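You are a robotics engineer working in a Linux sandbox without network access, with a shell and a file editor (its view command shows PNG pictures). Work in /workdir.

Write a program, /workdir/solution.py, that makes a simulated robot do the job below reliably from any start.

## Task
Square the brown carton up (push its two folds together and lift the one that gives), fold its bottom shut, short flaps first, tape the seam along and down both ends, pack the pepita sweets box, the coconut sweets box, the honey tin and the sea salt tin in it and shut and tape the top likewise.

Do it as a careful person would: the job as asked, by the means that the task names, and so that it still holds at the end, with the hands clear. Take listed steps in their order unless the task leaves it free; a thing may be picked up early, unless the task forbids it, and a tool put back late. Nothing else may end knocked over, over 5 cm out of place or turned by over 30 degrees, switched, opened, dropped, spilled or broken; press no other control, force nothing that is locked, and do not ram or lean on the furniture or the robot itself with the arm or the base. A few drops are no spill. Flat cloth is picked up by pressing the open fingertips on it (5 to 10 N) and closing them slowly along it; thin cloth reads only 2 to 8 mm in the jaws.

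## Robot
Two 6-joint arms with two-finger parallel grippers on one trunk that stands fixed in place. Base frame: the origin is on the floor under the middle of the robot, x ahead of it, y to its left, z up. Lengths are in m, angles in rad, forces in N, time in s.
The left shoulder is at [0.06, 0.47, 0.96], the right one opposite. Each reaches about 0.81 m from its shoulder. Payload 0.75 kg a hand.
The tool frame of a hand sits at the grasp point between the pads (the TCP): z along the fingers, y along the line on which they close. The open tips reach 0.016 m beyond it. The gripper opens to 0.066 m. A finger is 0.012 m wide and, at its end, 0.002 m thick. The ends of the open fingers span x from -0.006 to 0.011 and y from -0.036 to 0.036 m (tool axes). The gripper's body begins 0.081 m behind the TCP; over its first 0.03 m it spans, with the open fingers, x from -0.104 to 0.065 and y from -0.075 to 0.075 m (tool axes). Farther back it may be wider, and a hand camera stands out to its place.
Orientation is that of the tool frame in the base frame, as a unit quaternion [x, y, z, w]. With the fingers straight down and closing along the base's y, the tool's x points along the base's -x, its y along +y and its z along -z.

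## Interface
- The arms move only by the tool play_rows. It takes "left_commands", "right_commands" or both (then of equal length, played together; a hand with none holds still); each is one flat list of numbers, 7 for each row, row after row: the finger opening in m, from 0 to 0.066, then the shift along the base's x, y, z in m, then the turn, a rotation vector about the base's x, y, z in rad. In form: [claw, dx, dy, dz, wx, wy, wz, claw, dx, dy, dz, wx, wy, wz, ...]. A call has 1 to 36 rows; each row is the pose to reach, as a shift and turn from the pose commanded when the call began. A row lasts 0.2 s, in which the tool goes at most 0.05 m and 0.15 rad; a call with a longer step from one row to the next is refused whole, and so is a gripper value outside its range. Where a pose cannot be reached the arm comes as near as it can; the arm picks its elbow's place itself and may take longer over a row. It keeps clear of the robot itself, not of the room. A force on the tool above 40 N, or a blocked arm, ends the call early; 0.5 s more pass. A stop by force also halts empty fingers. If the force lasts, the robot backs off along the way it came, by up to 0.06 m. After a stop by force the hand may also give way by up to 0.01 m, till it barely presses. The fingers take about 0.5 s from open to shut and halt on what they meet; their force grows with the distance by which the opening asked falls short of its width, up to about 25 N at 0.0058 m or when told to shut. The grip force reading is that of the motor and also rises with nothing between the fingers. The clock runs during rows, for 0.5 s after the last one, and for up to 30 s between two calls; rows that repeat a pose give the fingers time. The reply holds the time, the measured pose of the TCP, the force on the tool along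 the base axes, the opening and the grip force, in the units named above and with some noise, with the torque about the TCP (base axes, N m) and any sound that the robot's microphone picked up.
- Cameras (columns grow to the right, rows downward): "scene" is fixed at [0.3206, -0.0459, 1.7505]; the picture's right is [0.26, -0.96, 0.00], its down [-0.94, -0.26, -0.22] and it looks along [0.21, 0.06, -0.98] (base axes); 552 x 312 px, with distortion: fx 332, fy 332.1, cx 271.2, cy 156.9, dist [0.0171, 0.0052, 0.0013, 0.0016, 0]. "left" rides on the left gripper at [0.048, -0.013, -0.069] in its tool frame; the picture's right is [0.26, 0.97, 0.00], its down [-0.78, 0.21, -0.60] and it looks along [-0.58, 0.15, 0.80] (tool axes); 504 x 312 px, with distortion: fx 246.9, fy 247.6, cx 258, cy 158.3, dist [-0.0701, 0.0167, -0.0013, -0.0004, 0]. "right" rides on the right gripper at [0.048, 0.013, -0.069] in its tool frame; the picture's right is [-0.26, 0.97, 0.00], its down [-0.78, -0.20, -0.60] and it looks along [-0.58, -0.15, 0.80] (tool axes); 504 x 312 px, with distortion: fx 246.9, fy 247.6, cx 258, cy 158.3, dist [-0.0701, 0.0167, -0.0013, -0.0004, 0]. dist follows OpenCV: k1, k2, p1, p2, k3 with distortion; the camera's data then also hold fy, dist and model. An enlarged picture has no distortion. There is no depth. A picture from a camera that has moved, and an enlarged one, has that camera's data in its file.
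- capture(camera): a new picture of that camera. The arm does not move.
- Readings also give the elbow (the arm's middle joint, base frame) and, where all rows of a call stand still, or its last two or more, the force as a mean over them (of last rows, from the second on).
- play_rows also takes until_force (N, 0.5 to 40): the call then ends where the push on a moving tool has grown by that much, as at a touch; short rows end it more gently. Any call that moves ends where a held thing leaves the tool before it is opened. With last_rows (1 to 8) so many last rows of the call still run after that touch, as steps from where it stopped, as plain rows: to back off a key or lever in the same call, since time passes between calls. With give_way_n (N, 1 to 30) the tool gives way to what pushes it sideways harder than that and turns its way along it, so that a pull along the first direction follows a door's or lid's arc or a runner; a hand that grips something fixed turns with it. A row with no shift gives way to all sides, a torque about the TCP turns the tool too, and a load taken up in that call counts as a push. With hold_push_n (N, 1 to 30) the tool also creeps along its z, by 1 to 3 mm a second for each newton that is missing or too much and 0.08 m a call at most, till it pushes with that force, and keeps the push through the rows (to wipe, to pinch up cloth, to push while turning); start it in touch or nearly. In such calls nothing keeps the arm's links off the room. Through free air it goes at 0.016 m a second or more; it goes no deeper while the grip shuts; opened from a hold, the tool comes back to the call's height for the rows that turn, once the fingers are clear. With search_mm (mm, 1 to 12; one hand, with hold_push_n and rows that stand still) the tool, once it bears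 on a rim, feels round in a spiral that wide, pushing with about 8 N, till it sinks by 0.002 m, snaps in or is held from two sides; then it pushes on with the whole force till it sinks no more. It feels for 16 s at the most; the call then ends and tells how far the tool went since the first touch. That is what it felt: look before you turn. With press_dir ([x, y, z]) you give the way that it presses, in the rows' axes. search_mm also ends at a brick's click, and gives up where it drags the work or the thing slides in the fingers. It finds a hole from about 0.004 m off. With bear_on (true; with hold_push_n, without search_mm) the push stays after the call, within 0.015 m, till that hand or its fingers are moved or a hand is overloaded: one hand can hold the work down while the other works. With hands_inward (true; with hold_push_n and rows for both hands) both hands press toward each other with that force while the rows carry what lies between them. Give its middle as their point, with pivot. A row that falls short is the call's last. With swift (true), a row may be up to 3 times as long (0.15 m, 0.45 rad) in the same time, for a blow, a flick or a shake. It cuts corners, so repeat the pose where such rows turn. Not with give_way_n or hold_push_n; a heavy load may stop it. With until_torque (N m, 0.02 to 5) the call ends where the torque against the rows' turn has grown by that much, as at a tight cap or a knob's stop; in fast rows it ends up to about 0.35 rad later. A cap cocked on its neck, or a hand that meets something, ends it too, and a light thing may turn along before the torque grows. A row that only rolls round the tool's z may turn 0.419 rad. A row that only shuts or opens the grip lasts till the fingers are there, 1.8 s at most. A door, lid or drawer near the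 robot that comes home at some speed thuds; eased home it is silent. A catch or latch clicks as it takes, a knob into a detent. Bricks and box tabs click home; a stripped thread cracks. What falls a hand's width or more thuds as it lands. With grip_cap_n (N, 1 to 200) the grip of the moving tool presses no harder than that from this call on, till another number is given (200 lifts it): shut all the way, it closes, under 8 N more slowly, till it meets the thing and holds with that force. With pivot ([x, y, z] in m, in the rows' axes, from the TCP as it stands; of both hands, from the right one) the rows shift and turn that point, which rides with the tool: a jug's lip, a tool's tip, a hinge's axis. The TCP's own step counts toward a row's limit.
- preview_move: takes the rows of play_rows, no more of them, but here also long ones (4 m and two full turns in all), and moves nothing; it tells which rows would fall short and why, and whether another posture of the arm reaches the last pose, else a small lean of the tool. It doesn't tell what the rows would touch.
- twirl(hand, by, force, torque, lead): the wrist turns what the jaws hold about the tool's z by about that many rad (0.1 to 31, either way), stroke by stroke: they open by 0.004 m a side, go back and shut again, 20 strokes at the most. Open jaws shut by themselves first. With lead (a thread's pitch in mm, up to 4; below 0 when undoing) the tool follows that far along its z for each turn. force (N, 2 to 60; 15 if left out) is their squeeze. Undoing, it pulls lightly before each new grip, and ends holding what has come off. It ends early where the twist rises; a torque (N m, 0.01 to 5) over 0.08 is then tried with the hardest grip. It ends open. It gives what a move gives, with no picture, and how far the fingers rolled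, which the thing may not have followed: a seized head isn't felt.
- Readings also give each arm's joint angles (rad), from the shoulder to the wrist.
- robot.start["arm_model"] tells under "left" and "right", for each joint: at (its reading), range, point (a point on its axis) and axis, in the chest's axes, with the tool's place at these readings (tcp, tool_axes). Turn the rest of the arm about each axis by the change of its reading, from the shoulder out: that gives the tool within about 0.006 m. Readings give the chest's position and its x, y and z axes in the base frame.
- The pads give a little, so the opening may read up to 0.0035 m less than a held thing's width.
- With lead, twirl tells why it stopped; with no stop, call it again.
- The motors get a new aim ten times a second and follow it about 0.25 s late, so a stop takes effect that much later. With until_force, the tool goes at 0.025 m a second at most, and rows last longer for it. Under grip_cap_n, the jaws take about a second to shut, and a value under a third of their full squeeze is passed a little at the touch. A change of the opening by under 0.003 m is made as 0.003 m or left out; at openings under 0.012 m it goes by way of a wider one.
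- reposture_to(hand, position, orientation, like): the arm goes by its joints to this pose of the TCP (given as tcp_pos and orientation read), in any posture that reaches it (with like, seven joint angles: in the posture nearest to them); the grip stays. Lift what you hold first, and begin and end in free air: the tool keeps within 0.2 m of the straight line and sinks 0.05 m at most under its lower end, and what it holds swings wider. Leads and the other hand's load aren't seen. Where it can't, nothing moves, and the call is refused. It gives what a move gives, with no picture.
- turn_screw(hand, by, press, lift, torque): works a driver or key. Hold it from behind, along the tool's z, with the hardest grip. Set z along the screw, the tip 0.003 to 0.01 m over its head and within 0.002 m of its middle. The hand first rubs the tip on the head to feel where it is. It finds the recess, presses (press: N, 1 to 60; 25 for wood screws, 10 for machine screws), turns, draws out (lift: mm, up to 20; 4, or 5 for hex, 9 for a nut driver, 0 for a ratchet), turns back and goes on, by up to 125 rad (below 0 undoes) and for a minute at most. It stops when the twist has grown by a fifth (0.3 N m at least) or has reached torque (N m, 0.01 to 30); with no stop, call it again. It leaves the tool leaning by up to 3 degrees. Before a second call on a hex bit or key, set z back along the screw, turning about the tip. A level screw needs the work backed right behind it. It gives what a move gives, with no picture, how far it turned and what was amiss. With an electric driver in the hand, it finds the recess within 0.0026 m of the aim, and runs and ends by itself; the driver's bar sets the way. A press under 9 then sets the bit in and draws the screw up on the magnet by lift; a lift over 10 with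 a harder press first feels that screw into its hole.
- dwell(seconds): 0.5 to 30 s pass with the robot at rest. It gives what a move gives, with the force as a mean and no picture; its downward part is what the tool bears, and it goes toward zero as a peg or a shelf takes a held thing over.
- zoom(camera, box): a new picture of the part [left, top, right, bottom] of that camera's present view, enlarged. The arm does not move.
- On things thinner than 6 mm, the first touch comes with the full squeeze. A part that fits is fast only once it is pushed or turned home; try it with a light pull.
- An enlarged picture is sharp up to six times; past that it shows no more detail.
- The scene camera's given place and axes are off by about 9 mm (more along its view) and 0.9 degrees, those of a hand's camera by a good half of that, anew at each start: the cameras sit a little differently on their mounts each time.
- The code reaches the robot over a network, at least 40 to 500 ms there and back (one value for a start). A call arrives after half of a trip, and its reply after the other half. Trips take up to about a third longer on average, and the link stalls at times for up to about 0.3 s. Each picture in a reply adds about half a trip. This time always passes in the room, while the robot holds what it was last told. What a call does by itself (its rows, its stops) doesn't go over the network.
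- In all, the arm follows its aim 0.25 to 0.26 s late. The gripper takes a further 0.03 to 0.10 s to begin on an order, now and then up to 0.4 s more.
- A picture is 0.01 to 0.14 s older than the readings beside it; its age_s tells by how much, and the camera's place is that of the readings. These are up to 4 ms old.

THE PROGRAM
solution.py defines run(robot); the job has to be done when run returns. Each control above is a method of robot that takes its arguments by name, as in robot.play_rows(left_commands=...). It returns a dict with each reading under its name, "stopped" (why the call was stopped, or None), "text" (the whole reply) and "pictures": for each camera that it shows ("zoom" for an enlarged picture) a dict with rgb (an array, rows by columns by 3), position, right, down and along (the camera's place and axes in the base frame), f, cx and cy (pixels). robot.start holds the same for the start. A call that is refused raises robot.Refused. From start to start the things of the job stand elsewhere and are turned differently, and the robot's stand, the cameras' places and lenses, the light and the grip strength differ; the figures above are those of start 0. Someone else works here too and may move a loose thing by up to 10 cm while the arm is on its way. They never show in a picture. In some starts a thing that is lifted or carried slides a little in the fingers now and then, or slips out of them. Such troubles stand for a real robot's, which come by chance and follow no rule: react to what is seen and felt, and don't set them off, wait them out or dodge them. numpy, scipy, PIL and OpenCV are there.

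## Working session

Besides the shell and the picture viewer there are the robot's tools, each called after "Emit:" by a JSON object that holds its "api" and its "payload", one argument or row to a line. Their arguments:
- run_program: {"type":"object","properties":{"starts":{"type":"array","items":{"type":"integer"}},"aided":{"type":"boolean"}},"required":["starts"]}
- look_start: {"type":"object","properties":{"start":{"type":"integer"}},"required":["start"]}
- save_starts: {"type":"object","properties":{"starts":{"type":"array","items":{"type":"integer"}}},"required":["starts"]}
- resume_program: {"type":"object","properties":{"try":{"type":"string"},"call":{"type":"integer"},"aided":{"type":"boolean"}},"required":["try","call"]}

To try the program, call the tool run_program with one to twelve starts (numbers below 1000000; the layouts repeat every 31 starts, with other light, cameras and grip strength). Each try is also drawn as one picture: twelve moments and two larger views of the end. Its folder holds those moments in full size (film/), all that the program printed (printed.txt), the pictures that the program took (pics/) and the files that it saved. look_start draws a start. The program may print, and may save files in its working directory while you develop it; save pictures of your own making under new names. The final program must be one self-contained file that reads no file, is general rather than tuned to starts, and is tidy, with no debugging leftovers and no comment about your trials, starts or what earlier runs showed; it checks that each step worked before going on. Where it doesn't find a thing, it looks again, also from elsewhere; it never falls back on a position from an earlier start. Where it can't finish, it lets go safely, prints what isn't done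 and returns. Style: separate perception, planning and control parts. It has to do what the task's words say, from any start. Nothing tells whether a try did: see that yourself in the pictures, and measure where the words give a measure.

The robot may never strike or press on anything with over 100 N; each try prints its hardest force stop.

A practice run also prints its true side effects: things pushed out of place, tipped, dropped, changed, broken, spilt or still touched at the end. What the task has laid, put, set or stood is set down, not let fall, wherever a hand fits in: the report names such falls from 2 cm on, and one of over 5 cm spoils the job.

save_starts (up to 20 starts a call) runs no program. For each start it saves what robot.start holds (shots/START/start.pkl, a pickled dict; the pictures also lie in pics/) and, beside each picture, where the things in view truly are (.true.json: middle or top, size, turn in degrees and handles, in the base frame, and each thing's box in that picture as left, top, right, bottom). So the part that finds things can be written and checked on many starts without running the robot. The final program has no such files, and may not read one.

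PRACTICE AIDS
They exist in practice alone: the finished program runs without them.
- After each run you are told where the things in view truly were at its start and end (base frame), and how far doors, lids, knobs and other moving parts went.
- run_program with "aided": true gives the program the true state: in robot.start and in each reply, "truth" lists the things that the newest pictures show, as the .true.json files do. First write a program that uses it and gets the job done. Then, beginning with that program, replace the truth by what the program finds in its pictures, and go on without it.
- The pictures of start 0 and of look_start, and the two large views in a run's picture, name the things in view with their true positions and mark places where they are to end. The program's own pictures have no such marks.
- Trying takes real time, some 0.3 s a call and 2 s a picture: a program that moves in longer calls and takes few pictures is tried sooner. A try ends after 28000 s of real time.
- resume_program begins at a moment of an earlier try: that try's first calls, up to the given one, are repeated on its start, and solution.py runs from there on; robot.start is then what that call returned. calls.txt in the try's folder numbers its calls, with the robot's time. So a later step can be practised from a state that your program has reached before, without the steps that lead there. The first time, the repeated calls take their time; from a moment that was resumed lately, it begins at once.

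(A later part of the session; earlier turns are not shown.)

```bash
cd /workdir && cat part/7_job.py
```

```text
# ======================================================================================================
# The job
# ======================================================================================================

TRIES = 5


class Job:
    def __init__(self, robot):
        self.rig = Rig(robot)
        self.planner = Planner(self.rig.arms)
        self.lookout = Lookout(self.rig, self.planner)
        self.left, self.right = self.rig.arms.values()
        self.plans = Plans(self.planner, NOMINAL_TABLE_Z, 0.0)
        self.carton = self.gun_home = self.gun_place = None
        self.gun_fallen = False
        self.setbacks = self.strips = 0

    def attempt(self, step, *arguments):
        """Do a step. After a setback the hands withdraw, and the step begins again from what is seen then."""
        for self.setbacks in range(TRIES):
            try:
                step(*arguments)
                return True
            except Setback as setback:
                print(f'Setback: {setback}')
                self.withdraw()
        return False

    def withdraw(self, sides=SIDES):
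        for side in sides:
            arm = self.rig.arms[side]
            with contextlib.suppress(Setback):
                if arm.width > arm.opening + 0.0005:
                    self.rig.grip(side, min(arm.width + 0.02, OPEN))
                arm.hold_nothing()
                self.rig.move(side, self.plans.retreat(side, arm.goal, arm.opening), 0.06)
            with contextlib.suppress(Setback):
                self.lookout.go(side, RESTING)

    def approach(self, side, path, opening, touching=('carton',)):
        """Bring a hand to the start of a path, in a posture from which it can follow all of it."""
        ease, q = self.planner.rated(side, path, opening, touching)
        if ease < -0.3:
            raise Setback(f'the {side} hand has no room or reach')
        self.rig.arms[side].opening = opening
        self.lookout.go(side, q)

    def grasp(self, side, name, path, opening, width, force=200, clear=0.06, leeway=0.007):
        """Close a hand on a thing of about this width at the start of the path along which it is to go."""
        self.approach(side, joined(backed(path[0], clear), path), opening, [name, 'carton'])
        self.rig.move(side, backed(path[0], 0.8 * clear))
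        self.rig.settle(side)
        self.lookout.confirm(name, [side], leeway)
        self.rig.move(side, path[0], 0.06)
        self.rig.settle(side)
        if name in GOODS:
            self.lookout.confirm(name, [side])
        self.rig.grip(side, 0, force)
        if abs(self.rig.arms[side].width + 0.002 - width) > 0.005:
            raise Setback(f'the {side} hand has missed the {name}')

    def let_go(self, side, opening, clear=0.06):
        self.rig.grip(side, opening)
        self.rig.move(side, backed(self.rig.arms[side].goal, clear))

    def drag(self, side, name, path, opening, force=6):
        """Press the fingertips on a thing and draw it along. Gives the shift."""
        self.approach(side, hovering(path), opening, [name])
        self.lookout.confirm(name, [side], 0.015)
        self.rig.move(side, path[0], 0.06)
        self.rig.move(side, path[0], push=-force * Z)
        self.rig.move(side, path, 0.06, -force * Z)
        self.rig.move(side, raised(path[-1], 0.05))
        return path[-1] @ inverse(path[0])

    def squeeze(self, paths, force, speed=0.05):
        """Lead both hands along their paths while they push toward each other. Gives their distance."""
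        toward = unit(place_of(joined(paths['right'])[-1] - joined(paths['left'])[-1]))
        self.rig.follow(paths, speed, {'left': force * toward, 'right': -force * toward})
        return length(place_of(self.left.pose - self.right.pose))

    def look_around(self):
        self.lookout.survey()
        self.plans = Plans(self.planner, self.lookout.table_z, self.lookout.table_front)
        self.gun_home = self.gun_place = self.lookout.poses['tape gun']

    def find_carton(self, *how, **options):
        self.lookout.note('carton', self.carton.shape, self.carton.pose)
        self.carton = self.lookout.find_carton(self.carton, *how, **options)

    def find_gun(self):
        """The tape gun's pose. If it has fallen, it is first brought back to its place and onto its plate."""
        if not self.gun_fallen:
            yaws = yaw_of(self.lookout.poses['tape gun']) + np.arange(-50, 51, 10)
            with contextlib.suppress(Unseen):
                return self.lookout.find('tape gun', TAPE_GUN, ['right'], yaws, 0.17, 0.43)
        self.gun_fallen = True
        for _ in range(9):
            gun, roll = self.lookout.find_fallen_gun(self.gun_place)
            if not roll and length(place_of(gun - self.gun_place)) < 0.1 and abs(yaw_of(gun)) < 30:
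                self.gun_fallen = False
                return gun
            try:
                self.lookout.note('tape gun', resting_gun(roll), self.fetch_gun(gun, roll))
            except Setback as setback:
                print(f'Setback: {setback}')
                self.withdraw(['right'])
        raise Setback('the tape gun cannot be set right')

    def fetch_gun(self, gun, roll):
        """Slide and tip a fallen tape gun by its handle, or draw it nearer if that is out of reach. Gives where to."""
        try:
            spot, path = self.plans.righting_gun(gun, roll, self.gun_place)
        except Setback:
            return self.drag('right', 'tape gun', self.plans.drawing_gun(gun, roll, self.gun_place), 0.035, 10) @ gun
        self.grasp('right', 'tape gun', path, 0.052, 0.034 if roll % 180 else 0.024, leeway=0.014)
        self.rig.move('right', path, 0.06)
        self.let_go('right', 0.052)
        return spot

    def slide_gun(self, gun, spot):
        path = slid(gun, spot) @ ON_HANDLE
        self.grasp('right', 'tape gun', path, 0.05, 0.024)
        self.rig.move('right', path)
        self.let_go('right', 0.05)
        self.lookout.note('tape gun', TAPE_GUN, spot)

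    def make_room(self):
        gun = self.find_gun()
        self.gun_place = self.plans.gun_aside(gun)
        self.slide_gun(gun, self.gun_place)

    def feel_table(self, poses):
        """How much higher than expected each hand, with its closed tips, finds the table under its pose."""
        level = self.lookout.table_z + 0.0012
        down = {side: raised(pose, level - 0.002 - pose[2, 3]) for side, pose in poses.items()}
        self.rig.follow(down, 0.05)
        self.rig.follow(down, pushes=dict.fromkeys(poses, -5 * Z))
        return {side: self.rig.arms[side].pose[2, 3] - level for side in poses}

    def square_up(self):
        flat = self.lookout.find('carton', FLAT_CARTON, SIDES, range(-45, 46, 6), 0.2)
        drag = self.plans.dragging_flat(flat)
        if drag is not None:
            self.lookout.note('carton', FLAT_CARTON, self.drag('right', 'carton', drag, OPEN) @ flat)
            flat = self.lookout.find('carton', FLAT_CARTON, SIDES, range(-45, 46, 6), 0.2)
        bed, holds = self.plans.squaring(flat, self.plans.work_pose(ON_FLAPS))
        for side in SIDES:
            self.approach(side, squaring(side, holds[side], flat, bed), 0)
        self.lookout.confirm('carton', [])
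        mark('folds')  # dev
        lifts = self.feel_table({side: flat @ in_fold(side, holds[side][0], gap=0.014) for side in SIDES})
        lifts['right'] += (0, -0.0015, 0.0015)[self.setbacks % 3]

        def folds(wall, gap=0.0):
            return {side: raised(flat @ in_fold(side, holds[side][0], wall, gap=gap), lifts[side]) for side in SIDES}

        for gap in (0.009, 0.005):
            self.rig.follow(folds(2, gap), 0.03)
            self.rig.settle(*SIDES, tolerance=0.0007)
        misses = dict.fromkeys(SIDES, 0.0)
        for _ in range(3):
            self.rig.follow({side: raised(path, -misses[side]) for side, path in folds(2, (0.005, -0.001)).items()}, 0.02)
            errors = {side: self.rig.arms[side].pose[2, 3] - pose[2, 3] for side, pose in folds(2).items()}
            print('seat', [round(float(e * 1e3), 1) for e in errors.values()], end=' ')  # dev
            if max(map(abs, errors.values())) < 0.0008:
                break
            misses = {side: misses[side] + 0.8 * errors[side] for side in SIDES}
        span = self.squeeze({side: raised(path, -misses[side]) for side, path in folds([2, 2, 2, 2.5]).items()}, 12)
        self.squeeze(folds(15), 12, 0.025)
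        gain = span - self.squeeze(folds(30), 8)
        state('30 %.4f %.4f' % (span, gain))  # dev
        if not 0.004 < gain < 0.022:
            self.squeeze(folds([15, 3]), 8)
            self.squeeze(folds(2, 0.01), 0)
            raise Setback('the fold has not given')
        self.squeeze(folds([40, 50]), 4)
        self.squeeze(folds([60, 70, LIFTED]), 4)
        paths = {side: overbending(side, holds[side], flat, bed) for side in SIDES}
        for i, force in enumerate((4, 4, 4, 2, 1, 0, 0)):
            self.squeeze({side: raised(paths[side][i], lifts[side]) for side in SIDES}, force, 0.07)
            if i == 2:
                self.rig.wait(12)
        self.rig.follow({side: backed(arm.goal, 0.04) for side, arm in self.rig.arms.items()})
        self.carton = Carton(bed @ LYING)

    def stand_up(self):
        standing = Carton(self.plans.work_pose(ON_FLAPS))
        self.find_carton(others=[standing] * bool(self.setbacks))
        if not self.carton.stands:
            lying, path = self.carton, self.plans.stand_up(self.carton, standing.pose)
            self.grasp('right', 'carton', path, 0.04, CARD, clear=0.045)
            self.rig.move('right', path, 0.08)
            state('up')  # dev
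            self.let_go('right', 0.03, 0.045)
            self.carton = standing
            self.find_carton(others=[lying])
        if not self.carton.stands:
            raise Setback('the carton has fallen back')

    def begin(self, name):
        """Bring the hand that does a stroke over its start. Gives the rest of its path."""
        side, opening = STROKES[name][:2]
        path = self.carton.pose @ self.plans.stroke(name, self.carton.pose)
        self.approach(side, path, opening)
        self.rig.settle(side)
        return path[1:]

    def bear_down(self, side, path, pushes):
        """Lead a hand that pushes on a flap through its poses, harder where it lags behind."""
        for pose, push in zip(path, pushes):
            for effort in (1, 1.35):
                self.rig.move(side, pose, 0.05, effort * (push if np.ndim(push) else -push * Z))
                lag = self.rig.arms[side].pose[2, 3] - pose[2, 3]
                if lag < 0.007:
                    break
            if lag > 0.016:
                raise Setback('a flap has jammed')

    def fold_long(self, flap, path):
        borne = np.array(RIGHT_FOLD)[:, :1] > self.carton.upper[flap] - 15 * (self.carton.upper[flap] < 15)
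        self.bear_down(SIDES[flap == RIGHT], path, borne * LONG_PUSHES @ (self.carton.pose @ HINGES[flap])[:3, :3].T)
        self.note_flaps({flap: 90})

    def note_flaps(self, angles):
        self.carton = self.carton._replace(upper=tuple(angles.get(*item) for item in enumerate(self.carton.upper)))
        self.lookout.note('carton', self.carton.shape, self.carton.pose)

    def fold_short(self, flap, name):
        side, path = STROKES[name].side, self.begin(name)
        self.lookout.confirm('carton', [])
        self.bear_down(side, path, SHORT_PUSHES)
        self.rig.move(side, easing_off(path))
        self.note_flaps({flap: 48})
        self.find_carton(SIDES, 0.05)
        compare('creased'); mark('creased')  # dev
        if self.carton.upper[flap] < 30:
            raise Setback(f'could not {name}')

    def nip_near_flap(self, deeper):
        """Bend the near flap so far into the carton that it springs back no farther than to shut."""
        path = raised(self.begin('nip the near flap'), -deeper)
        self.lookout.confirm('carton', ['right'])
        self.rig.move('right', path[:3], 0.06)
        self.bear_down('right', path[3:5], (4, 4))
        self.rig.settle('right', tolerance=0.002)
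        self.rig.move('right', path[4], push=-2 * Z)
        self.rig.grip('right', 0.017)
        self.rig.wait(6)
        state('nipped %.4f' % self.right.width)  # dev
        self.rig.grip('right', ASTRIDE)
        self.rig.move('right', raised(path[4], 0.1))
        self.note_flaps({NEAR: 90})
        self.find_carton(SIDES, 0.05)
        compare('nipped'); mark('nipped')  # dev

    def fold_short_flaps(self, height):
        for flap, name in ((FAR, 'fold the far flap'), (NEAR, 'fold the near flap')):
            if self.carton.upper[flap] < 30:
                self.keep_in_reach(height)
                self.fold_short(flap, name)
        for deeper in (0, 0.004, 0.008, 0.012):
            if self.carton.upper[NEAR] < 85:
                self.keep_in_reach(height)
                self.nip_near_flap(deeper)
        if self.carton.upper[NEAR] < 84:
            raise Setback('the near flap does not stay down')
        self.keep_in_reach(height, late=True)

    def hold_far_flap(self):
        """The right hand brings the far flap down while the left backs the carton. Gives where it came from."""
        back, far = self.begin('back the carton'), self.begin('hold the far flap')
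        start = self.right.goal
        self.lookout.confirm('carton', ['right'])
        self.rig.move('left', back, 0.05)
        self.bear_down('right', far, (0, 0, 1, 3, 4.5))
        self.rig.settle('right', tolerance=0.002)
        self.rig.move('left', backed(back[-1], 0.03))
        self.note_flaps({FAR: 95})
        return start

    def fold_long_flaps(self):
        """Fold the left flap onto the far one while that is held down, then the right flap, which then holds both."""
        way_out = self.hold_far_flap() if self.carton.upper[RIGHT] < 25 else None
        left = self.begin('fold the left flap')
        if self.carton.upper[LEFT] < 33:
            self.fold_long(LEFT, left)
            self.rig.move('left', left[len(LEFT_FOLD):-5], 0.07)
        self.bear_down('left', left[-5:], (0, 0, 2, 4, 7))
        self.note_flaps({FAR: 90, LEFT: 90})
        state('locked')  # dev
        if way_out is not None:
            self.rig.move('right', joined(backed(self.right.goal, 0.04), raised(way_out, 0.01)))
        self.fold_long(RIGHT, self.begin('fold the right flap'))
        self.rig.follow({'left': raised(left[-1], 0.025), 'right': self.right.goal}, 0.04, {'right': -13 * Z})

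    def hold_flaps(self):
        """The left hand takes over holding the long flaps shut. Gives its later way aside, in the carton's frame."""
        path = self.begin('hold the flaps')
        way_aside = inverse(self.carton.pose) @ path[1:]
        self.bear_down('left', path[:1], [4])
        self.rig.follow({'left': self.left.goal, 'right': self.right.goal}, pushes={'left': -14 * Z})
        self.rig.move('right', self.plans.retreat('right', self.right.goal, 0) if self.right.opening else
                      raised(self.right.goal, 0.06))
        state('held')  # dev
        self.find_carton(['right'], 0.03)
        if min(self.carton.upper[LEFT::2]) < 68:
            raise Setback('a long flap has sprung open')
        return way_aside

    def tape_seam(self, way_aside):
        taper = Taper(self.lookout, self.carton.pose, (0, 0.005, -0.005)[self.setbacks % 3])
        try:
            self.use_gun(taper, self.carton.pose @ way_aside)
        except Slip:
            print('The tape gun has slipped from the hand.')
            self.gun_fallen = True
            self.lookout.lose('tape gun', place_of(self.right.pose))
            self.withdraw()
            with contextlib.suppress(Setback):
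                self.find_gun()
            self.withdraw()
        self.strips += taper.parted
        if not taper.parted or not taper.unbroken and self.strips < 2:      # a second strip need only mend the first
            raise Setback('the strip of tape is not whole')
        self.find_carton()
        if not self.lookout.sees_tape(self.carton):
            raise Setback('the tape has gaps')

    def use_gun(self, taper, way_aside):
        """Take up the tape gun, lay a strip and put the gun down, the last also after a setback."""
        pose, gun = self.carton.pose, self.find_gun()
        spot = self.plans.hoisting_spot(gun, pose)
        sliding, rising = slid(gun, spot) @ ON_HANDLE, hoisting(spot) @ ON_HANDLE
        there, back = carrying_gun(spot, pose)
        self.grasp('right', 'tape gun', joined(sliding, rising, there, pose @ taping(), back), 0.05, 0.024)
        self.lookout.forget('tape gun')
        self.rig.move('right', sliding)
        self.bear_gun(0.4, rising[:-1])
        self.bear_gun(1, joined(rising[-1], there))
        mark('hoisted')  # dev
        try:
            if self.lookout.gun_slide():
                raise Setback('the tape gun has slid in the fingers')
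            self.lay_tape(taper, way_aside)
        except Slip:
            raise
        except Setback as setback:
            print(f'Setback: {setback}')
            self.bear_gun(1, raised(self.right.goal, max(back[0, 2, 3] - self.right.goal[2, 3], 0.01)))
        self.rig.move('left', raised(self.left.goal, 0.06))
        self.put_gun_down(back, rising, sliding)
        self.lookout.note('tape gun', TAPE_GUN, gun)

    def put_gun_down(self, back, rising, sliding):
        def slide():
            return inverse(ON_HANDLE) @ shift(-self.lookout.gun_slide()) @ ON_HANDLE

        self.bear_gun(1, back @ slide())
        lying = joined(rising[::-1], sliding[::-1]) @ slide()
        self.bear_gun(1, lying[0])
        self.bear_gun(0.4, lying[1:len(rising) - 1])
        self.bear_gun(0, lying[len(rising) - 1:])
        self.let_go('right', 0.05)

    def lay_tape(self, taper, way_aside):
        legs = self.plans.tape_legs(self.carton.pose)
        print('flat', legs['down'][0][2], end=' ')  # dev
        if abs(taper.line_up(legs['beside'])) > 8 and self.setbacks < 2:
            raise Setback('the tape gun hangs askew')
        taper.line_up(legs['to the far wall'], swivel=1.3, lean=7)
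        taper.roll(legs['up'], -X, 5.4)
        taper.line_up(legs['to the top'])
        taper.roll(legs['over'], -Z, 8.3)
        self.rig.move('left', self.left.goal)
        self.rig.move('left', way_aside, 0.06)
        taper.roll(legs['along'], -Z, 8.3)
        taper.roll_out(legs['to the edge'], 8.3)
        taper.line_up(legs['to the near wall'])
        taper.roll(legs['down'], X, 5.4)
        taper.cut(legs['cut'])
        taper.fly(legs['off'], joined_on=False)

    def put_gun_back(self):
        for _ in range(3):
            gun = self.find_gun()
            if length(place_of(gun - self.gun_home)) < 0.015 and abs(yaw_of(gun @ inverse(self.gun_home))) < 8:
                return
            self.slide_gun(gun, self.gun_home)
        raise Setback('the tape gun is not in its place')

    def bear_gun(self, share, path):
        """Move the right hand while it bears this share of the tape gun's weight."""
        self.right.load, self.right.carried = [(6, share * GUN_MASS, GUN_BALANCE)], CARRIED_GUN if share else ()
        self.right.contact = place_of(inverse(ON_HANDLE) @ ROLLER) * bool(share)
        self.rig.move('right', path, 0.08)

    def turn_over(self):
        if self.setbacks:
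            self.find_carton()
        if self.carton.lower == SHUT:
            return
        end, paths = self.plans.turning(self.carton.pose)
        for side, opening in zip(SIDES, (0, OPEN)):
            self.approach(side, joined(*paths[side]), opening)
        self.rig.follow({side: paths[side][0][1] for side in SIDES})
        self.rig.settle(*SIDES)
        self.lookout.confirm('carton', [])
        self.rig.follow({side: paths[side][0][2] for side in SIDES}, 0.04)
        span = self.squeeze({side: paths[side][0][[2, 2]] for side in SIDES}, 7)
        state('squeezed %.4f' % span)  # dev
        if self.squeeze({side: paths[side][1][:8] for side in SIDES}, 7, 0.07) < span - 0.015:
            raise Setback('the carton has slipped from between the hands')
        state('turned %.4f' % length(place_of(self.left.pose - self.right.pose)))  # dev
        self.carton = Carton(end, lower=SHUT)
        self.squeeze({side: paths[side][1][8] for side in SIDES}, 7, 0.04)
        self.rig.follow({side: paths[side][1][9] for side in SIDES}, 0.05)
        self.rig.follow({side: paths[side][1][10] for side in SIDES})
        self.find_carton()

    def move_carton(self, end):
        path = self.plans.shifting(self.carton, end)
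        self.grasp('right', 'carton', path, 0.04, CARD)
        self.rig.move('right', path, 0.07)
        self.rig.settle('right')
        self.let_go('right', 0.03)
        self.carton = self.carton._replace(pose=end)
        self.find_carton()
        compare('moved'); mark('moved')  # dev

    def move_for_packing(self):
        if self.setbacks:
            self.find_carton()
        self.move_carton(self.plans.packing_pose())

    def keep_in_reach(self, height, late=False):
        """Bring the carton to the best place for the work, unless it stands nearly as well."""
        ease = self.plans.work_ease(self.carton.pose, late)
        if ease < 0.3:
            best = self.plans.work_pose(height, late)
            if ease < 0.3 * self.plans.work_ease(best, late):
                self.move_carton(best)

    def seal(self, height):
        self.strips *= bool(self.setbacks)
        if self.gun_fallen:
            self.find_gun()
        if self.setbacks or height == ON_BOTTOM:
            held = self.carton
            self.note_flaps({flap: min(held.upper[flap], SPRUNG) for flap in (LEFT, RIGHT)})
            self.find_carton(others=[held] * (held.upper != self.carton.upper))
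        if max(self.carton.upper[LEFT::2]) < 25:
            self.fold_short_flaps(height)
        self.fold_long_flaps()
        mark('shut')  # dev
        self.tape_seam(self.hold_flaps())

    @contextlib.contextmanager
    def carrying(self, side, name, path):
        """Take one of the goods at the path's start. After a setback it is set down there again."""
        self.grasp(side, name, path, OPEN, np.ptp(GOODS[name].corners[:, 1]), 9 if name.endswith('box') else 16)
        arm = self.rig.arms[side]
        try:
            yield
        except Setback:
            if arm.width > 0.02:
                self.rig.move(side, joined(raised(arm.goal, path[1, 2, 3] - arm.goal[2, 3]), path[1::-1]), 0.06)
            raise

    def hand_over(self, name, pose):
        self.lookout.go('right', RESTING)
        if not self.plans.grips(name, pose):
            self.lookout.note_good(name, self.drag('left', name, self.plans.dragging_box(name, pose), 0.035) @ pose)
            pose = self.lookout.find_good(name, ['left'])
        path = self.plans.handing_over(name, pose, self.carton.pose)
        with self.carrying('left', name, path):
            self.rig.move('left', path[:-1], 0.08)
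            self.rig.move('left', path[-1], 0.05, -2 * Z)
        self.let_go('left', OPEN)
        self.lookout.note_good(name, path[-1] @ inverse(path[0]) @ pose)

    def put_in(self, name):
        self.lookout.go('left', RESTING)
        path = self.plans.pack(name, self.lookout.find_good(name, ['right']), self.carton.pose)
        with self.carrying('right', name, path):
            self.rig.move('right', path[:3], 0.08)
            self.rig.settle('right')
            self.lookout.confirm('carton', [])
            mark('over')  # dev
            self.bear_down('right', path[3:], (0, 0, 0, 0))
            self.rig.settle('right', tolerance=0.002)
        state('low %.4f' % self.right.width); goods(name)  # dev
        self.rig.grip('right', self.right.width + 0.01)
        self.rig.move('right', joined(raised(path[-1], 0.03), path[4:1:-1]))

    def pack(self, name):
        if self.setbacks:
            self.find_carton()
        with contextlib.suppress(Unseen):      # what is not on the table any more may be in the carton
            pose = self.lookout.find_good(name, ['left'])
            if self.plans.within_reach(name, pose, self.carton.pose) < 0.4:
                self.hand_over(name, pose)
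            self.put_in(name)
        self.find_carton(['right'], 0.03)
        self.lookout.find_packed(name)
        goods(name); mark(name)  # dev

    def steps(self):
        yield 'find the things', self.look_around
        yield 'make room', self.make_room
        yield 'square the carton up', self.square_up
        yield 'stand it up', self.stand_up
        yield 'shut and tape its bottom', self.seal, ON_FLAPS
        yield 'turn it over', self.turn_over
        yield 'move it to be packed', self.move_for_packing
        for name in SLOTS:
            yield f'pack the {name}', self.pack, name
        yield 'shut and tape its top', self.seal, ON_BOTTOM
        yield 'put the tape gun back', self.put_gun_back

    def run(self):
        steps = list(self.steps())
        while steps and self.attempt(*steps[0][1:]):
            mark(steps[0][0]); compare(steps[0][0][:12])  # dev
            print(f'Done: {steps.pop(0)[0]}')
        self.withdraw()
        print('Not done: ' + '; '.join(step[0] for step in steps) if steps else 'The carton is packed and taped shut.')


def run(robot):
    Job(robot).run()
```

```bash
cd /workdir && cat part/6_lookout.py && cat tools/ed.py && cat exp/d1.py && cat tools/mk
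```

```text
class Lookout:
    """Takes pictures with the fixed camera and with the free hands, and keeps track of where things are."""

    def __init__(self, rig, planner):
        self.rig, self.planner = rig, planner
        self.overview = View(rig.robot.start['pictures']['scene'], 'scene')
        self.table_z = self.table_front = None
        self.poses, self.shapes = {}, {}

    def go(self, side, q):
        self.rig.travel(side, self.planner.route(side, q))

    def note(self, name, shape, pose):
        self.poses[name], self.shapes[name] = pose, placed(shape, pose)
        self.planner.put_shape(name, self.shapes[name])

    def forget(self, name):
        self.shapes.pop(name, None)
        self.planner.forget(name)

    def lose(self, name, point):
        """A thing has fallen from over a point, so it is next looked for around there."""
        self.forget(name)
        self.poses[name] = upright(max(point[0], self.table_front + 0.15), point[1], self.poses[name][2, 3], 0)

    def hand_view(self, side, q):
        self.go(side, q)
        self.rig.follow({side: self.rig.arms[side].goal}, openings={side: OPEN})
        return self.rig.view(side)

    def scene_view(self, target, radius):
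        pixels = self.overview.pixels(target + radius * np.vstack([np.eye(3), -np.eye(3)]) @ self.overview.pose[:3, :3].T)
        half = self.overview.size / 2 * np.clip((np.ptp(pixels, axis=0) / self.overview.size).max(), 1 / 6, 1)
        middle = np.clip(pixels.mean(0), half, self.overview.size - half)
        return self.rig.view('scene', np.r_[middle - half, middle + half])

    def views_of(self, target, radius, hands, elsewhere=False, steepness=0.5):
        """Pictures of a place from these hands, which keep out of the fixed camera's way, and from that."""
        views = []
        for side in hands:
            arm = self.rig.arms[side]
            q, eyes = self.planner.viewpoints(side, target, 0.16 + radius, 0.34 + radius)
            if len(q):
                centres, radii = arm.kinematics.balls(q, OPEN)
                aside = (length(np.cross(centres - target, unit(self.overview.eye - target))) - radii).min(1)
                way = np.abs(q - arm.q).max(1)
                cost = (np.abs(way - 1.2 * elsewhere) + 30 * np.maximum(radius - aside, 0)
                        + 20 * np.maximum(steepness - unit(eyes - target)[:, 2], 0))
                views.append(self.hand_view(side, q[cost.argmin()]))
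        return views + [self.scene_view(target, radius)]

    def screened(self, views, *looked_for):
        for view in views:
            view.screens = [part for name, shape in self.shapes.items() if name not in looked_for for part in shape]
            view.screens.append(PLATFORM)
        return views

    def survey(self):
        """Calibrate the arms and cameras, then find the table and all that is on it."""
        self.planner.put('table', [(0.18, -1, 0), (1.4, 1, 0.85)])
        self.planner.put('leaflet', [(0.58, -1, 0), (1.4, 1, 1.04)])
        for side in SIDES:
            self.go(side, RESTING)
        size = self.overview.size
        views = [self.rig.view('scene', np.r_[size * corner, size * corner + size / 2])
                 for corner in itertools.product((0, 0.5), repeat=2)]
        views.append(self.scene_view(vec(0.75, -0.2, 0.85), 0.2))
        for stops in (6, 4, 4):
            for side, target in zip(SIDES, (vec(0.55, 0.05, 0.75), vec(0.55, -0.35, 0.75))):
                tour = self.planner.tour(side, [target, vec(0.68, -0.2, 0.8)], stops)
                views += [self.hand_view(side, q) for q in tour]
                self.go(side, RESTING)
            calibration, marks, doubt = calibrated(views)
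            if doubt < 0.002:
                break
        else:
            raise Setback('the pictures do not fit together')
        self.rig.adopt(calibration)
        for view, pose in zip(views, calibration.camera_poses(views)):
            view.balls = moved(pose @ inverse(view.pose), view.balls[0]), view.balls[1]
            view.pose = pose
        self.take_stock(self.screened(views), marks)

    def take_stock(self, views, marks):
        front, right, left = table_extent(views, NOMINAL_TABLE_Z)
        middle = vec(front + 0.2, (left + right) / 2, NOMINAL_TABLE_Z)
        pose, _ = located(FLAT_CARTON, views, middle + 0.17 * Y, 0.18, range(-45, 46, 6), 0.015, 0.01)
        self.note('carton', FLAT_CARTON, pose)
        self.table_z = middle[2] = pose[2, 3]
        self.table_front, right, left = table_extent(views, self.table_z)
        self.planner.put('table', [(self.table_front, right, 0), (1.4, left, self.table_z)])
        self.planner.put('leaflet', *leaflet_extent(marks, middle))
        pose, _ = located(TAPE_GUN, views, middle + [0, -0.3, GUN_HALF_THICK], 0.25, range(-50, 51, 10), 0.012)
        self.note('tape gun', TAPE_GUN, pose)
        for name, solid in GOODS.items():
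            pose, _ = located([(solid, np.eye(4))], views, middle + [0, 0.33, BOARD_HEIGHT], 0.27, yaws_of(name))
            self.note_good(name, pose)
        among = np.mean([place_of(self.poses[name]) for name in GOODS], 0) - BOARD_HEIGHT * Z
        self.note('board', BOARD, located(BOARD, self.screened(views), among, 0.05, range(0, 180, 6))[0])

    def find(self, name, shape, hands, yaws, radius, bar=0.45):
        """Look for an upright thing around its last known place, and again from elsewhere if need be."""
        last, views = self.poses[name], []
        middle = np.mean([moved(pose, solid.corners).mean(0) for solid, pose in placed(shape, last)], 0)
        for look in range(3):
            views = self.screened(views[:-1] + self.views_of(middle, radius + 0.04 * look, hands, look > 0), name)
            pose, match = located(shape, views, place_of(last), 0.12 + 0.08 * look, yaws)
            print('f%.0f' % (100 * match), end=' ')  # dev
            if match > bar - 0.07 * look:
                self.note(name, shape, pose)
                return pose
        raise Unseen(f'the {name} is not to be seen')

    def bare_table(self):
        """Points all over the table's top, but for where something other than the tape gun is known to stand."""
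        points = np.array(list(itertools.product(np.arange(0.15, 0.85, 0.005), np.arange(-1, 0.4, 0.005), [self.table_z])))
        return points[(self.planner.distances(points - 0.02 * Z) < -0.01)
                      & (self.planner.distances(points + 0.01 * Z, ['tape gun', 'table']) > 0)]

    def find_fallen_gun(self, place):
        """Look for the tape gun in each of its rests, from afar and then closely. Gives its frame and its roll."""
        last, table = place_of(self.poses['tape gun']), self.bare_table()
        for look, point in enumerate((last, place_of(place), last + 0.22 * X)):
            views = self.screened(self.views_of(point, 0.29, ['right'], look > 0), 'tape gun')
            match, pose, roll = fallen_gun(views, reddest(views, table) + GUN_HALF_THICK * Z, 0.14, 0.02, table)
            print('fallen', roll, place_of(pose), '%.0f %.2f' % (yaw_of(pose), match))  # dev
            self.note('tape gun', resting_gun(roll), pose)
            views = self.screened(self.views_of(place_of(pose), 0.17, ['right'], look > 0), 'tape gun')
            match, pose, roll = fallen_gun(views, place_of(pose), 0.06, 0.01, table)
            print('fallen', roll, place_of(pose), '%.0f %.2f' % (yaw_of(pose), match), DEV['truth'].get('red tape gun'))  # dev
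            if match > 0.45 - 0.05 * look:
                self.note('tape gun', resting_gun(roll), pose)
                return pose, roll
        raise Unseen('the tape gun is not to be seen')

    def find_good(self, name, hands):
        """Look for one of the goods, which stands on the board or on the table."""
        for _ in range(2):
            pose = self.find(name, [(GOODS[name], np.eye(4))], hands, yaws_of(name), 0.06)
            on_board = np.abs(place_of(inverse(self.poses['board']) @ pose)).max() < 0.1
            rise = self.table_z + BOARD_HEIGHT * on_board - pose[2, 3]
            if abs(rise) < 0.002:
                return pose
            self.note_good(name, raised(pose, rise))
        return self.poses[name]

    def note_good(self, name, pose):
        self.note(name, [(GOODS[name], np.eye(4))], pose)

    def find_packed(self, name):
        """Look down into the carton for one of the goods."""
        middle = place_of(self.poses['carton'])
        views = self.screened(self.views_of(middle, 0.13, ['right'], steepness=0.97), name)
        pose, match = located([(GOODS[name], np.eye(4))], views, middle + (0.01 - ON_BOTTOM) * Z, 0.08, yaws_of(name),
                              height_doubt=0.004)
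        print('packed %.2f' % match, end=' ')  # dev
        if match < 0.35:
            raise Unseen(f'the {name} is neither on the table nor in the carton')
        self.poses[name] = pose
        self.forget(name)

    def gun_give(self, slides=(0,)):
        """How the tape gun has given in the right hand's fingers."""
        gun = self.rig.arms['right'].pose @ inverse(ON_HANDLE)
        give = gun_give(self.scene_view(place_of(gun @ shift(max(slides) / 2 - 0.03)), 0.125), gun, slides)
        if give is None:
            raise Unseen('the tape gun is not to be seen in the hand')
        return give

    def gun_slide(self):
        """How far the tape gun has slid along its handle, if that is more than it gives anyway."""
        slide = gun_slide(self.rig.view('right'), self.rig.arms['right'].pose @ inverse(ON_HANDLE))
        with contextlib.suppress(Unseen):
            slide = max(slide, self.gun_give(np.arange(0, 0.11, 0.02))[2])
        print('slide %.0f' % (slide * 1e3), end=' ')  # dev
        return slide * (slide > 0.035)

    def sees_tape(self, carton):
        bare = bare_spots(carton, self.screened(self.views_of(place_of(carton.pose), 0.14, SIDES), 'carton'))
        print('bare', bare, end=' ')  # dev
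        return bare < 2

    def confirm(self, name, hands, leeway=0.007):
        """Make sure, from where the hands are, that a thing has not been moved since it was found."""
        corners = np.vstack([moved(pose, solid.corners) for solid, pose in self.shapes[name]])
        views = [self.rig.view(side) for side in hands]
        views.append(self.scene_view(corners.mean(0), 0.03 + np.ptp(corners, axis=0).max() / 2))
        offset, match = displacement(self.shapes[name], self.screened(views, name))
        if length(offset) > leeway or match < 0.15:
            print('confirm', name, offset * 1e3, match)  # dev
            raise Setback(f'the {name} has been moved')

    def find_carton(self, expected, hands=SIDES, radius=0.12, others=()):
        """Look for the opened carton, which should be as expected or as one of the others, but may stand elsewhere."""
        views = []
        for look in range(3):
            views = views[:-1] + self.views_of(place_of(expected.pose), 0.17 + 0.03 * look, hands, look > 0)
            found = [measured_carton(guess, self.screened(views, 'carton'), radius, self.table_front)
                     for guess in (expected, *others)]
            print('m' + '/'.join('%.0f' % (100 * f[1]) for f in found), end=' ')  # dev
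            carton, match = max(found, key=lambda one: one[1] * (1.3 if one is found[0] else 1))
            if match > 0.3 - 0.04 * look:
                self.note('carton', carton.shape, carton.pose)
                return carton
        raise Setback('the carton is not as it should be')


def sub(f,a,b):
    f='/workdir/part/'+[x for x in __import__('os').listdir('/workdir/part') if x.startswith(f+'_')][0]
    s=open(f).read(); assert s.count(a)==1,(f,a[:60],s.count(a)); open(f,'w').write(s.replace(a,b))
def between(f,a,b,new):
    f='/workdir/part/'+[x for x in __import__('os').listdir('/workdir/part') if x.startswith(f+'_')][0]
    s=open(f).read(); assert s.count(a)==1,(f,a[:60],s.count(a)); i=s.index(a); j=s.index(b,i+1); open(f,'w').write(s[:i]+new+s[j:])


def main(job):
    key = int(round(DEV['truth']['brown carton']['centre'][0] * 1000)) if 'brown carton' in DEV['truth'] else 0
    plan = list({378: (3, 11, 22), 452: (5, 14, 24), 411: (7, 17, 2), 413: (9, 20, 25)}.get(key, (4, 12, 23)))
    count = [0]
    follow = Rig.follow

    def dropping(self, paths, speed=0.1, pushes=None, openings=None, **options):
        follow(self, paths, speed, pushes, openings, **options)
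        r = self.arms['right']
        if plan and 'right' in paths and r.carried and not r.push.any() and r.load[0][1] == GUN_MASS:
            count[0] += 1
            if count[0] >= plan[0]:
                print('\n==== DROP', plan.pop(0), DEV['n'], 't', DEV['t'], place_of(r.pose), where()[-80:]); count[0] = 0
                mark('drop')
                with contextlib.suppress(Setback):
                    follow(self, {'right': [r.goal] * 4}, openings={'right': 0.04})
                r.lose_track(); r.opening = 0.04
                raise Slip('dropped')
    Rig.follow = dropping
    Job.steps = lambda self, f=Job.steps: [s for i, s in enumerate(f(self)) if i in (0, 1, 2, 3, 4, 12)]
    job.run()
    print(DEV['truth'].get('red tape gun'))
#!/usr/bin/env python3
"""mk final | mk [exp.py] [run[/start]:call]  -> solution.py"""
import sys, base64, py_compile
exec(open('/workdir/tools/lib.py').read()); os.chdir('/workdir')
src = ''.join(open(f).read() for f in sorted(glob.glob('part/*.py')))
if 'final' in sys.argv:
    src = ''.join(l for l in src.splitlines(True) if not l.rstrip().endswith('# dev')).rstrip() + '\n'
else:
    res = []
    for a in sys.argv[1:]:
        if ':' in a:
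            r, n = a.split(':'); r = tuple(map(int, r.split('/')))
            log, marks = load(*r); res.append((int(n), base64.b64encode(marks[max(m for m in marks if m <= int(n))]), max(e.get('t', 0) for e in log if e['n'] <= int(n))))
    src += 'RESUME = %r\nJOB_LINE, DEV_LINE = %d, %d\n' % (res, src[:src.index('class Job')].count('\n'), src.count('\n'))
    src += ''.join(open(f).read() for f in ['tools/dev.py'] + [a for a in sys.argv[1:] if a.endswith('.py')])
open('solution.py', 'w').write(src); py_compile.compile('solution.py', doraise=True)
import ast, collections
_t = ast.parse(''.join(open(f).read() for f in sorted(glob.glob('part/*.py'))))
def _names(body):
    for n in body:
        if isinstance(n, (ast.FunctionDef, ast.ClassDef)): yield n.name
        elif isinstance(n, ast.Assign): yield from (x.id for t in n.targets for x in ast.walk(t) if isinstance(x, ast.Name))
for body in [_t.body] + [n.body for n in _t.body if isinstance(n, ast.ClassDef)]:
    twice = [k for k, c in collections.Counter(_names(body)).items() if c > 1]
    if twice: print('DUPLICATE', twice)
```

```bash
cd /workdir && cat part/3_planning.py && grep -n "TAPE_GUN\b" part/2_shapes.py | head && sed -n '/^TAPE_GUN/,/^def fallen_gun/p' part/2_shapes.py | head -90
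```

```text
# ======================================================================================================
# Planning: reach, clearance and ways through free air
# ======================================================================================================

class Setback(Exception):
    """Something did not go as planned."""


class Unseen(Setback):
    """A thing is not found."""


SIDES = ('left', 'right')
STRAIGHT_WRIST = 0.22      # nearer than this to straight, the wrist cannot follow rows
EASY = 0.8
RESTING = vec(0.1, -0.5, 1.9, 0, 1.4, 0)
ROBOT_STAND = {'platform': ((-0.4, -0.72, 0.79), (0.18, 0.72, 0.833)), 'mast': ((-0.4, -0.2, 0.8), (0.0, 0.2, 2.0))}


class Planner:
    """Knows what stands in the room, as boxes, and finds what the arms can do among it."""

    def __init__(self, arms):
        self.arms = arms
        self.boxes = {}
        self.random = np.random.default_rng(0)
        for name, corners in ROBOT_STAND.items():
            self.put(name, corners)

    def put(self, name, corners, pose=np.eye(4)):
        low, high = np.min(corners, 0), np.max(corners, 0)
        self.boxes[name] = [(inverse(pose @ at((low + high) / 2)), (high - low) / 2)]

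    def put_shape(self, name, shape):
        self.boxes[name] = [(inverse(pose @ at(solid.corners.mean(0))), np.ptp(solid.corners, axis=0) / 2)
                            for solid, pose in shape]

    def forget(self, name):
        self.boxes.pop(name, None)

    def distances(self, points, ignored=()):
        """How far each point is from the nearest thing."""
        nearest = np.full(points.shape[:-1], np.inf)
        for name in self.boxes.keys() - set(ignored):
            for into, half in self.boxes[name]:
                beyond = np.abs(points @ into[:3, :3].T + into[:3, 3]) - half
                nearest = np.minimum(nearest, length(np.maximum(beyond, 0)) + np.minimum(beyond.max(-1), 0))
        return nearest

    def gaps(self, side, q, opening, touching=(), other_arm=False, carried=()):
        """For each posture, how far each of the arm's balls is from the room, from the arm and from the other arm."""
        arm = self.arms[side]
        centres, radii = arm.kinematics.balls(q, opening, carried or arm.carried)
        gaps = self.distances(centres, touching) + 0.02 * bool(touching) * (radii <= 0.01)
        foot = length(centres[..., 9:, :] - place_of(arm.kinematics.mount) + 0.1 * Z) - 0.115
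        upper_arm = (length(centres[..., 9:, None, :] - centres[..., None, :4, :]) - radii[:4]).min(-1)
        gaps[..., 9:] = np.min([gaps[..., 9:], foot, upper_arm], 0)
        if other_arm:
            others, other_radii = self.arms[SIDES[side == 'left']].balls()
            gaps = np.minimum(gaps, (length(centres[..., None, :] - others) - other_radii).min(-1) - 0.01)
        return gaps - radii

    def clearance(self, *arguments, **options):
        return self.gaps(*arguments, **options).min(-1)

    def rated(self, side, path, opening, touching=(), carried=()):
        """The ease of a hand's path, up to 1 and below 0 if it cannot be done, and the posture to begin in."""
        path = np.reshape(path, (-1, 4, 4))
        arm, options = self.arms[side], [(-9.0, -9.0, None)]
        for q in arm.kinematics.postures(filled_in([np.concatenate([path[:1], path])], 0.02, 6)[0]):
            if np.isfinite(q).all():
                slack = min((q - JOINT_LOW).min() - 0.03, (JOINT_HIGH - q).min() - 0.03,
                            2 * (np.abs(q[:, 4]).min() - STRAIGHT_WRIST), 1 - np.abs(np.diff(q, axis=0)).max())
                ease = min(slack / 0.25, 1)
                if ease > -1:
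                    ease = min(ease, self.clearance(side, q, opening, touching, carried=carried).min() / 0.02)
                options.append((ease - 0.02 * np.abs(q[0] - arm.q).max(), ease, q[0]))
        return max(options, key=lambda option: option[0])[1:]

    def route(self, side, goal):
        """Postures that lead through free air from the arm's present one to the goal."""
        arm = self.arms[side]
        ends = np.array([arm.goal_q, goal])
        end_gaps = self.gaps(side, ends, arm.opening, other_arm=True)

        def free(q, margin):
            near_ends = (end_gaps - 0.003 + 0.03 * length(q[:, None] - ends)[..., None]).min(1)
            return (self.gaps(side, q, arm.opening, other_arm=True) > np.minimum(margin, near_ends)).all(1)

        for count, margin in ((0, 0.028), (150, 0.028), (400, 0.022), (700, 0.012), (700, 0.003)):
            nodes = ends[0] + self.random.uniform(-0.2, 1.2, (count, 1)).clip(0, 1) * (ends[1] - ends[0])
            nodes += self.random.normal(size=(count, 6)) * self.random.uniform(0.05, 0.7, (count, 1))
            usable = ((nodes > JOINT_LOW + 0.1) & (nodes < JOINT_HIGH - 0.1)).all(1) & (np.abs(nodes[:, 4]) > 0.35)
            nodes = np.vstack([ends, nodes[usable & free(nodes, margin + 0.01)]])
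            costs = length((nodes[:, None] - nodes) * [1, 1, 1, 0.5, 0.5, 0.3]) + 0.05
            checked = set()
            for _ in range(600):
                after = dijkstra(costs, indices=1, return_predecessors=True)[1]
                if after[0] < 0:
                    break
                way = [0]
                while way[-1] != 1:
                    way.append(after[way[-1]])
                for i, j in set(zip(way, way[1:])) - checked:
                    checked.add((i, j))
                    if not free(np.linspace(nodes[i], nodes[j], 2 + int(costs[i, j] / 0.03)), margin).all():
                        costs[i, j] = costs[j, i] = 0
                if costs[way[:-1], way[1:]].all():
                    return nodes[way]
        raise Setback(f'no free way for the {side} arm')

    def viewpoints(self, side, target, near, far, count=20000):
        """Free postures in which the hand's camera has the target in sight, and the camera's places."""
        low, high = vec(-0.6, -0.9, 0.7, -2.2, 0.45, -2.6), vec(1.3, 0.8, 2.5, 2.2, 1.9, 2.6)
        q = self.random.uniform(low, high, (count, 6))
        hands = self.arms[side].kinematics.hand(q)
        eyes = moved(hands, [(0.046, 0, -0.085)])[:, 0]
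        gaze = hands[:, :3, :3] @ unit(vec(-0.36, -0.08 * self.arms[side].kinematics.mirror, 0.93))
        distance = length(target - eyes)
        good = ((unit(target - eyes) * gaze).sum(1) > 0.96) & (distance > near) & (distance < far)
        good[good] = self.clearance(side, q[good], OPEN, other_arm=True) > 0.04
        return q[good], eyes[good]

    def tour(self, side, targets, stops):
        """So many viewpoints for each target, as different as can be in every joint, in a short order."""
        chosen = [self.arms[side].q]
        for q in [self.viewpoints(side, target, 0.3, 0.62, 60000)[0] for target in targets] * stops:
            chosen.append(q[length((q[:, None] - chosen) / q.std(0)).min(1).argmax()])
        ordered = [chosen.pop(0)]
        while chosen:
            ordered.append(chosen.pop(length(np.array(chosen) - ordered[-1]).argmin()))
        return ordered[1:]


def least(eases):
    """The least of the eases, which are not worked out further than to the first that cannot be done."""
    lowest = 1.0
    for ease in eases:
        lowest = min(lowest, ease)
        if lowest <= 0:
            break
    return lowest


def most(eases):
    """The greatest of the eases, which are not worked out further than to the first easy one."""
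    greatest = -9.0
    for ease in eases:
        greatest = max(greatest, ease)
        if greatest > EASY:
            break
    return greatest


def easiest(options, ease, what):
    """The first of the options that is easy, or else the easiest that can be done."""
    best, best_ease = None, 0.0
    for option in options:
        own = ease(option)
        if own > EASY:
            return option
        if own > best_ease * 1.1:
            best, best_ease = option, own
    if not best_ease:
        raise Setback(f'no room or reach to {what}')
    return best


255:TAPE_GUN = [(cylinder(0.036, 0.02, 0.026, 'red'), shift(0.038, 0.0095)),
261:WHOLE_GUN = [*TAPE_GUN, (PLATE, about_x(180)), (TAPE_GUN[0][0], TAPE_GUN[0][1] @ about_x(180))]
277:    overturned = [(PLATE, about_x(180))] + [(solid, own @ about_x(180)) for solid, own in TAPE_GUN[1:]]
278:    return placed({0: TAPE_GUN, 180: overturned}.get(roll, overturned[:2] + TAPE_GUN), GUN_RESTS[roll])
335:    handle, roll = (moved(pose, solid.corners) for solid, pose in TAPE_GUN[1::2])
356:    handle, own = TAPE_GUN[1]
TAPE_GUN = [(cylinder(0.036, 0.02, 0.026, 'red'), shift(0.038, 0.0095)),
            (block(0.063, 0.0105, -0.016, 0.016, 'red'), shift(-0.086, -0.018)),
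            (cylinder(ROLLER_RADIUS, -0.026, 0.026, 'black'), ROLLER),
            (cylinder(0.053, -0.024, 0.024, 'tape'), shift(0.038, 0.0095))]

PLATE = Solid([(-0.028, 0.027), (-0.028, -0.025), (0.07, -0.034), (0.147, 0.041), (0.141, 0.05)], 0.026, 0.029, 'steel')
WHOLE_GUN = [*TAPE_GUN, (PLATE, about_x(180)), (TAPE_GUN[0][0], TAPE_GUN[0][1] @ about_x(180))]
GUN_CORNERS = np.vstack([moved(pose, solid.corners) for solid, pose in WHOLE_GUN])


def grounded(gun):
    """The tape gun's poses raised or lowered till it touches the table, from a frame as high as the flat gun's."""
    return shift(z=-GUN_HALF_THICK - moved(gun, GUN_CORNERS)[..., 2].min(-1)) @ gun


# A fallen tape gun may rest on its plate, its belly, its hub or its back: each by its roll about the handle.
GUN_RESTS = {roll: grounded(about_y(pitch) @ about_x(roll))
             for roll, pitch in ((0, 0), (90, -6.7), (180, 0), (270, -21.6))}


def resting_gun(roll):
    """The tape gun's shape as it is seen from above in one of its rests."""
    overturned = [(PLATE, about_x(180))] + [(solid, own @ about_x(180)) for solid, own in TAPE_GUN[1:]]
    return placed({0: TAPE_GUN, 180: overturned}.get(roll, overturned[:2] + TAPE_GUN), GUN_RESTS[roll])


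def likeness(shape, views, points):
    """How well the shape's red and tape-coloured parts cover those colours in the pictures, seen toward these points."""
    colours, shared, either = np.array([solid.colour for solid, _ in shape]), np.zeros(2), np.full(2, 30.0)
    for view in views:
        seen = points[view.sees(points)]
        entries = np.array([solid.entry(pose, view.eye, seen) for solid, pose in shape])
        for i, colour in enumerate(('red', 'tape')):
            drawn = np.isfinite(entries.min(0)) & (colours[entries.argmin(0)] == colour)
            shown = view.colour_at(colour, seen)
            shared[i] += shown[drawn].sum()
            either[i] += np.maximum(drawn, shown).sum()
    return math.sqrt((shared / either).prod())


def reddest(views, points):
    """The point among these around which the most red is seen."""
    red = sum(view.sees(points) * view.colour_at('red', points) for view in views) / len(views)
    middles = points[np.argsort(red)[-400:]]
    return middles[((length(middles[:, None] - points[red > 0.2]) < 0.06) @ red[red > 0.2]).argmax()]


def fallen_gun(views, around, radius, step, table):
```

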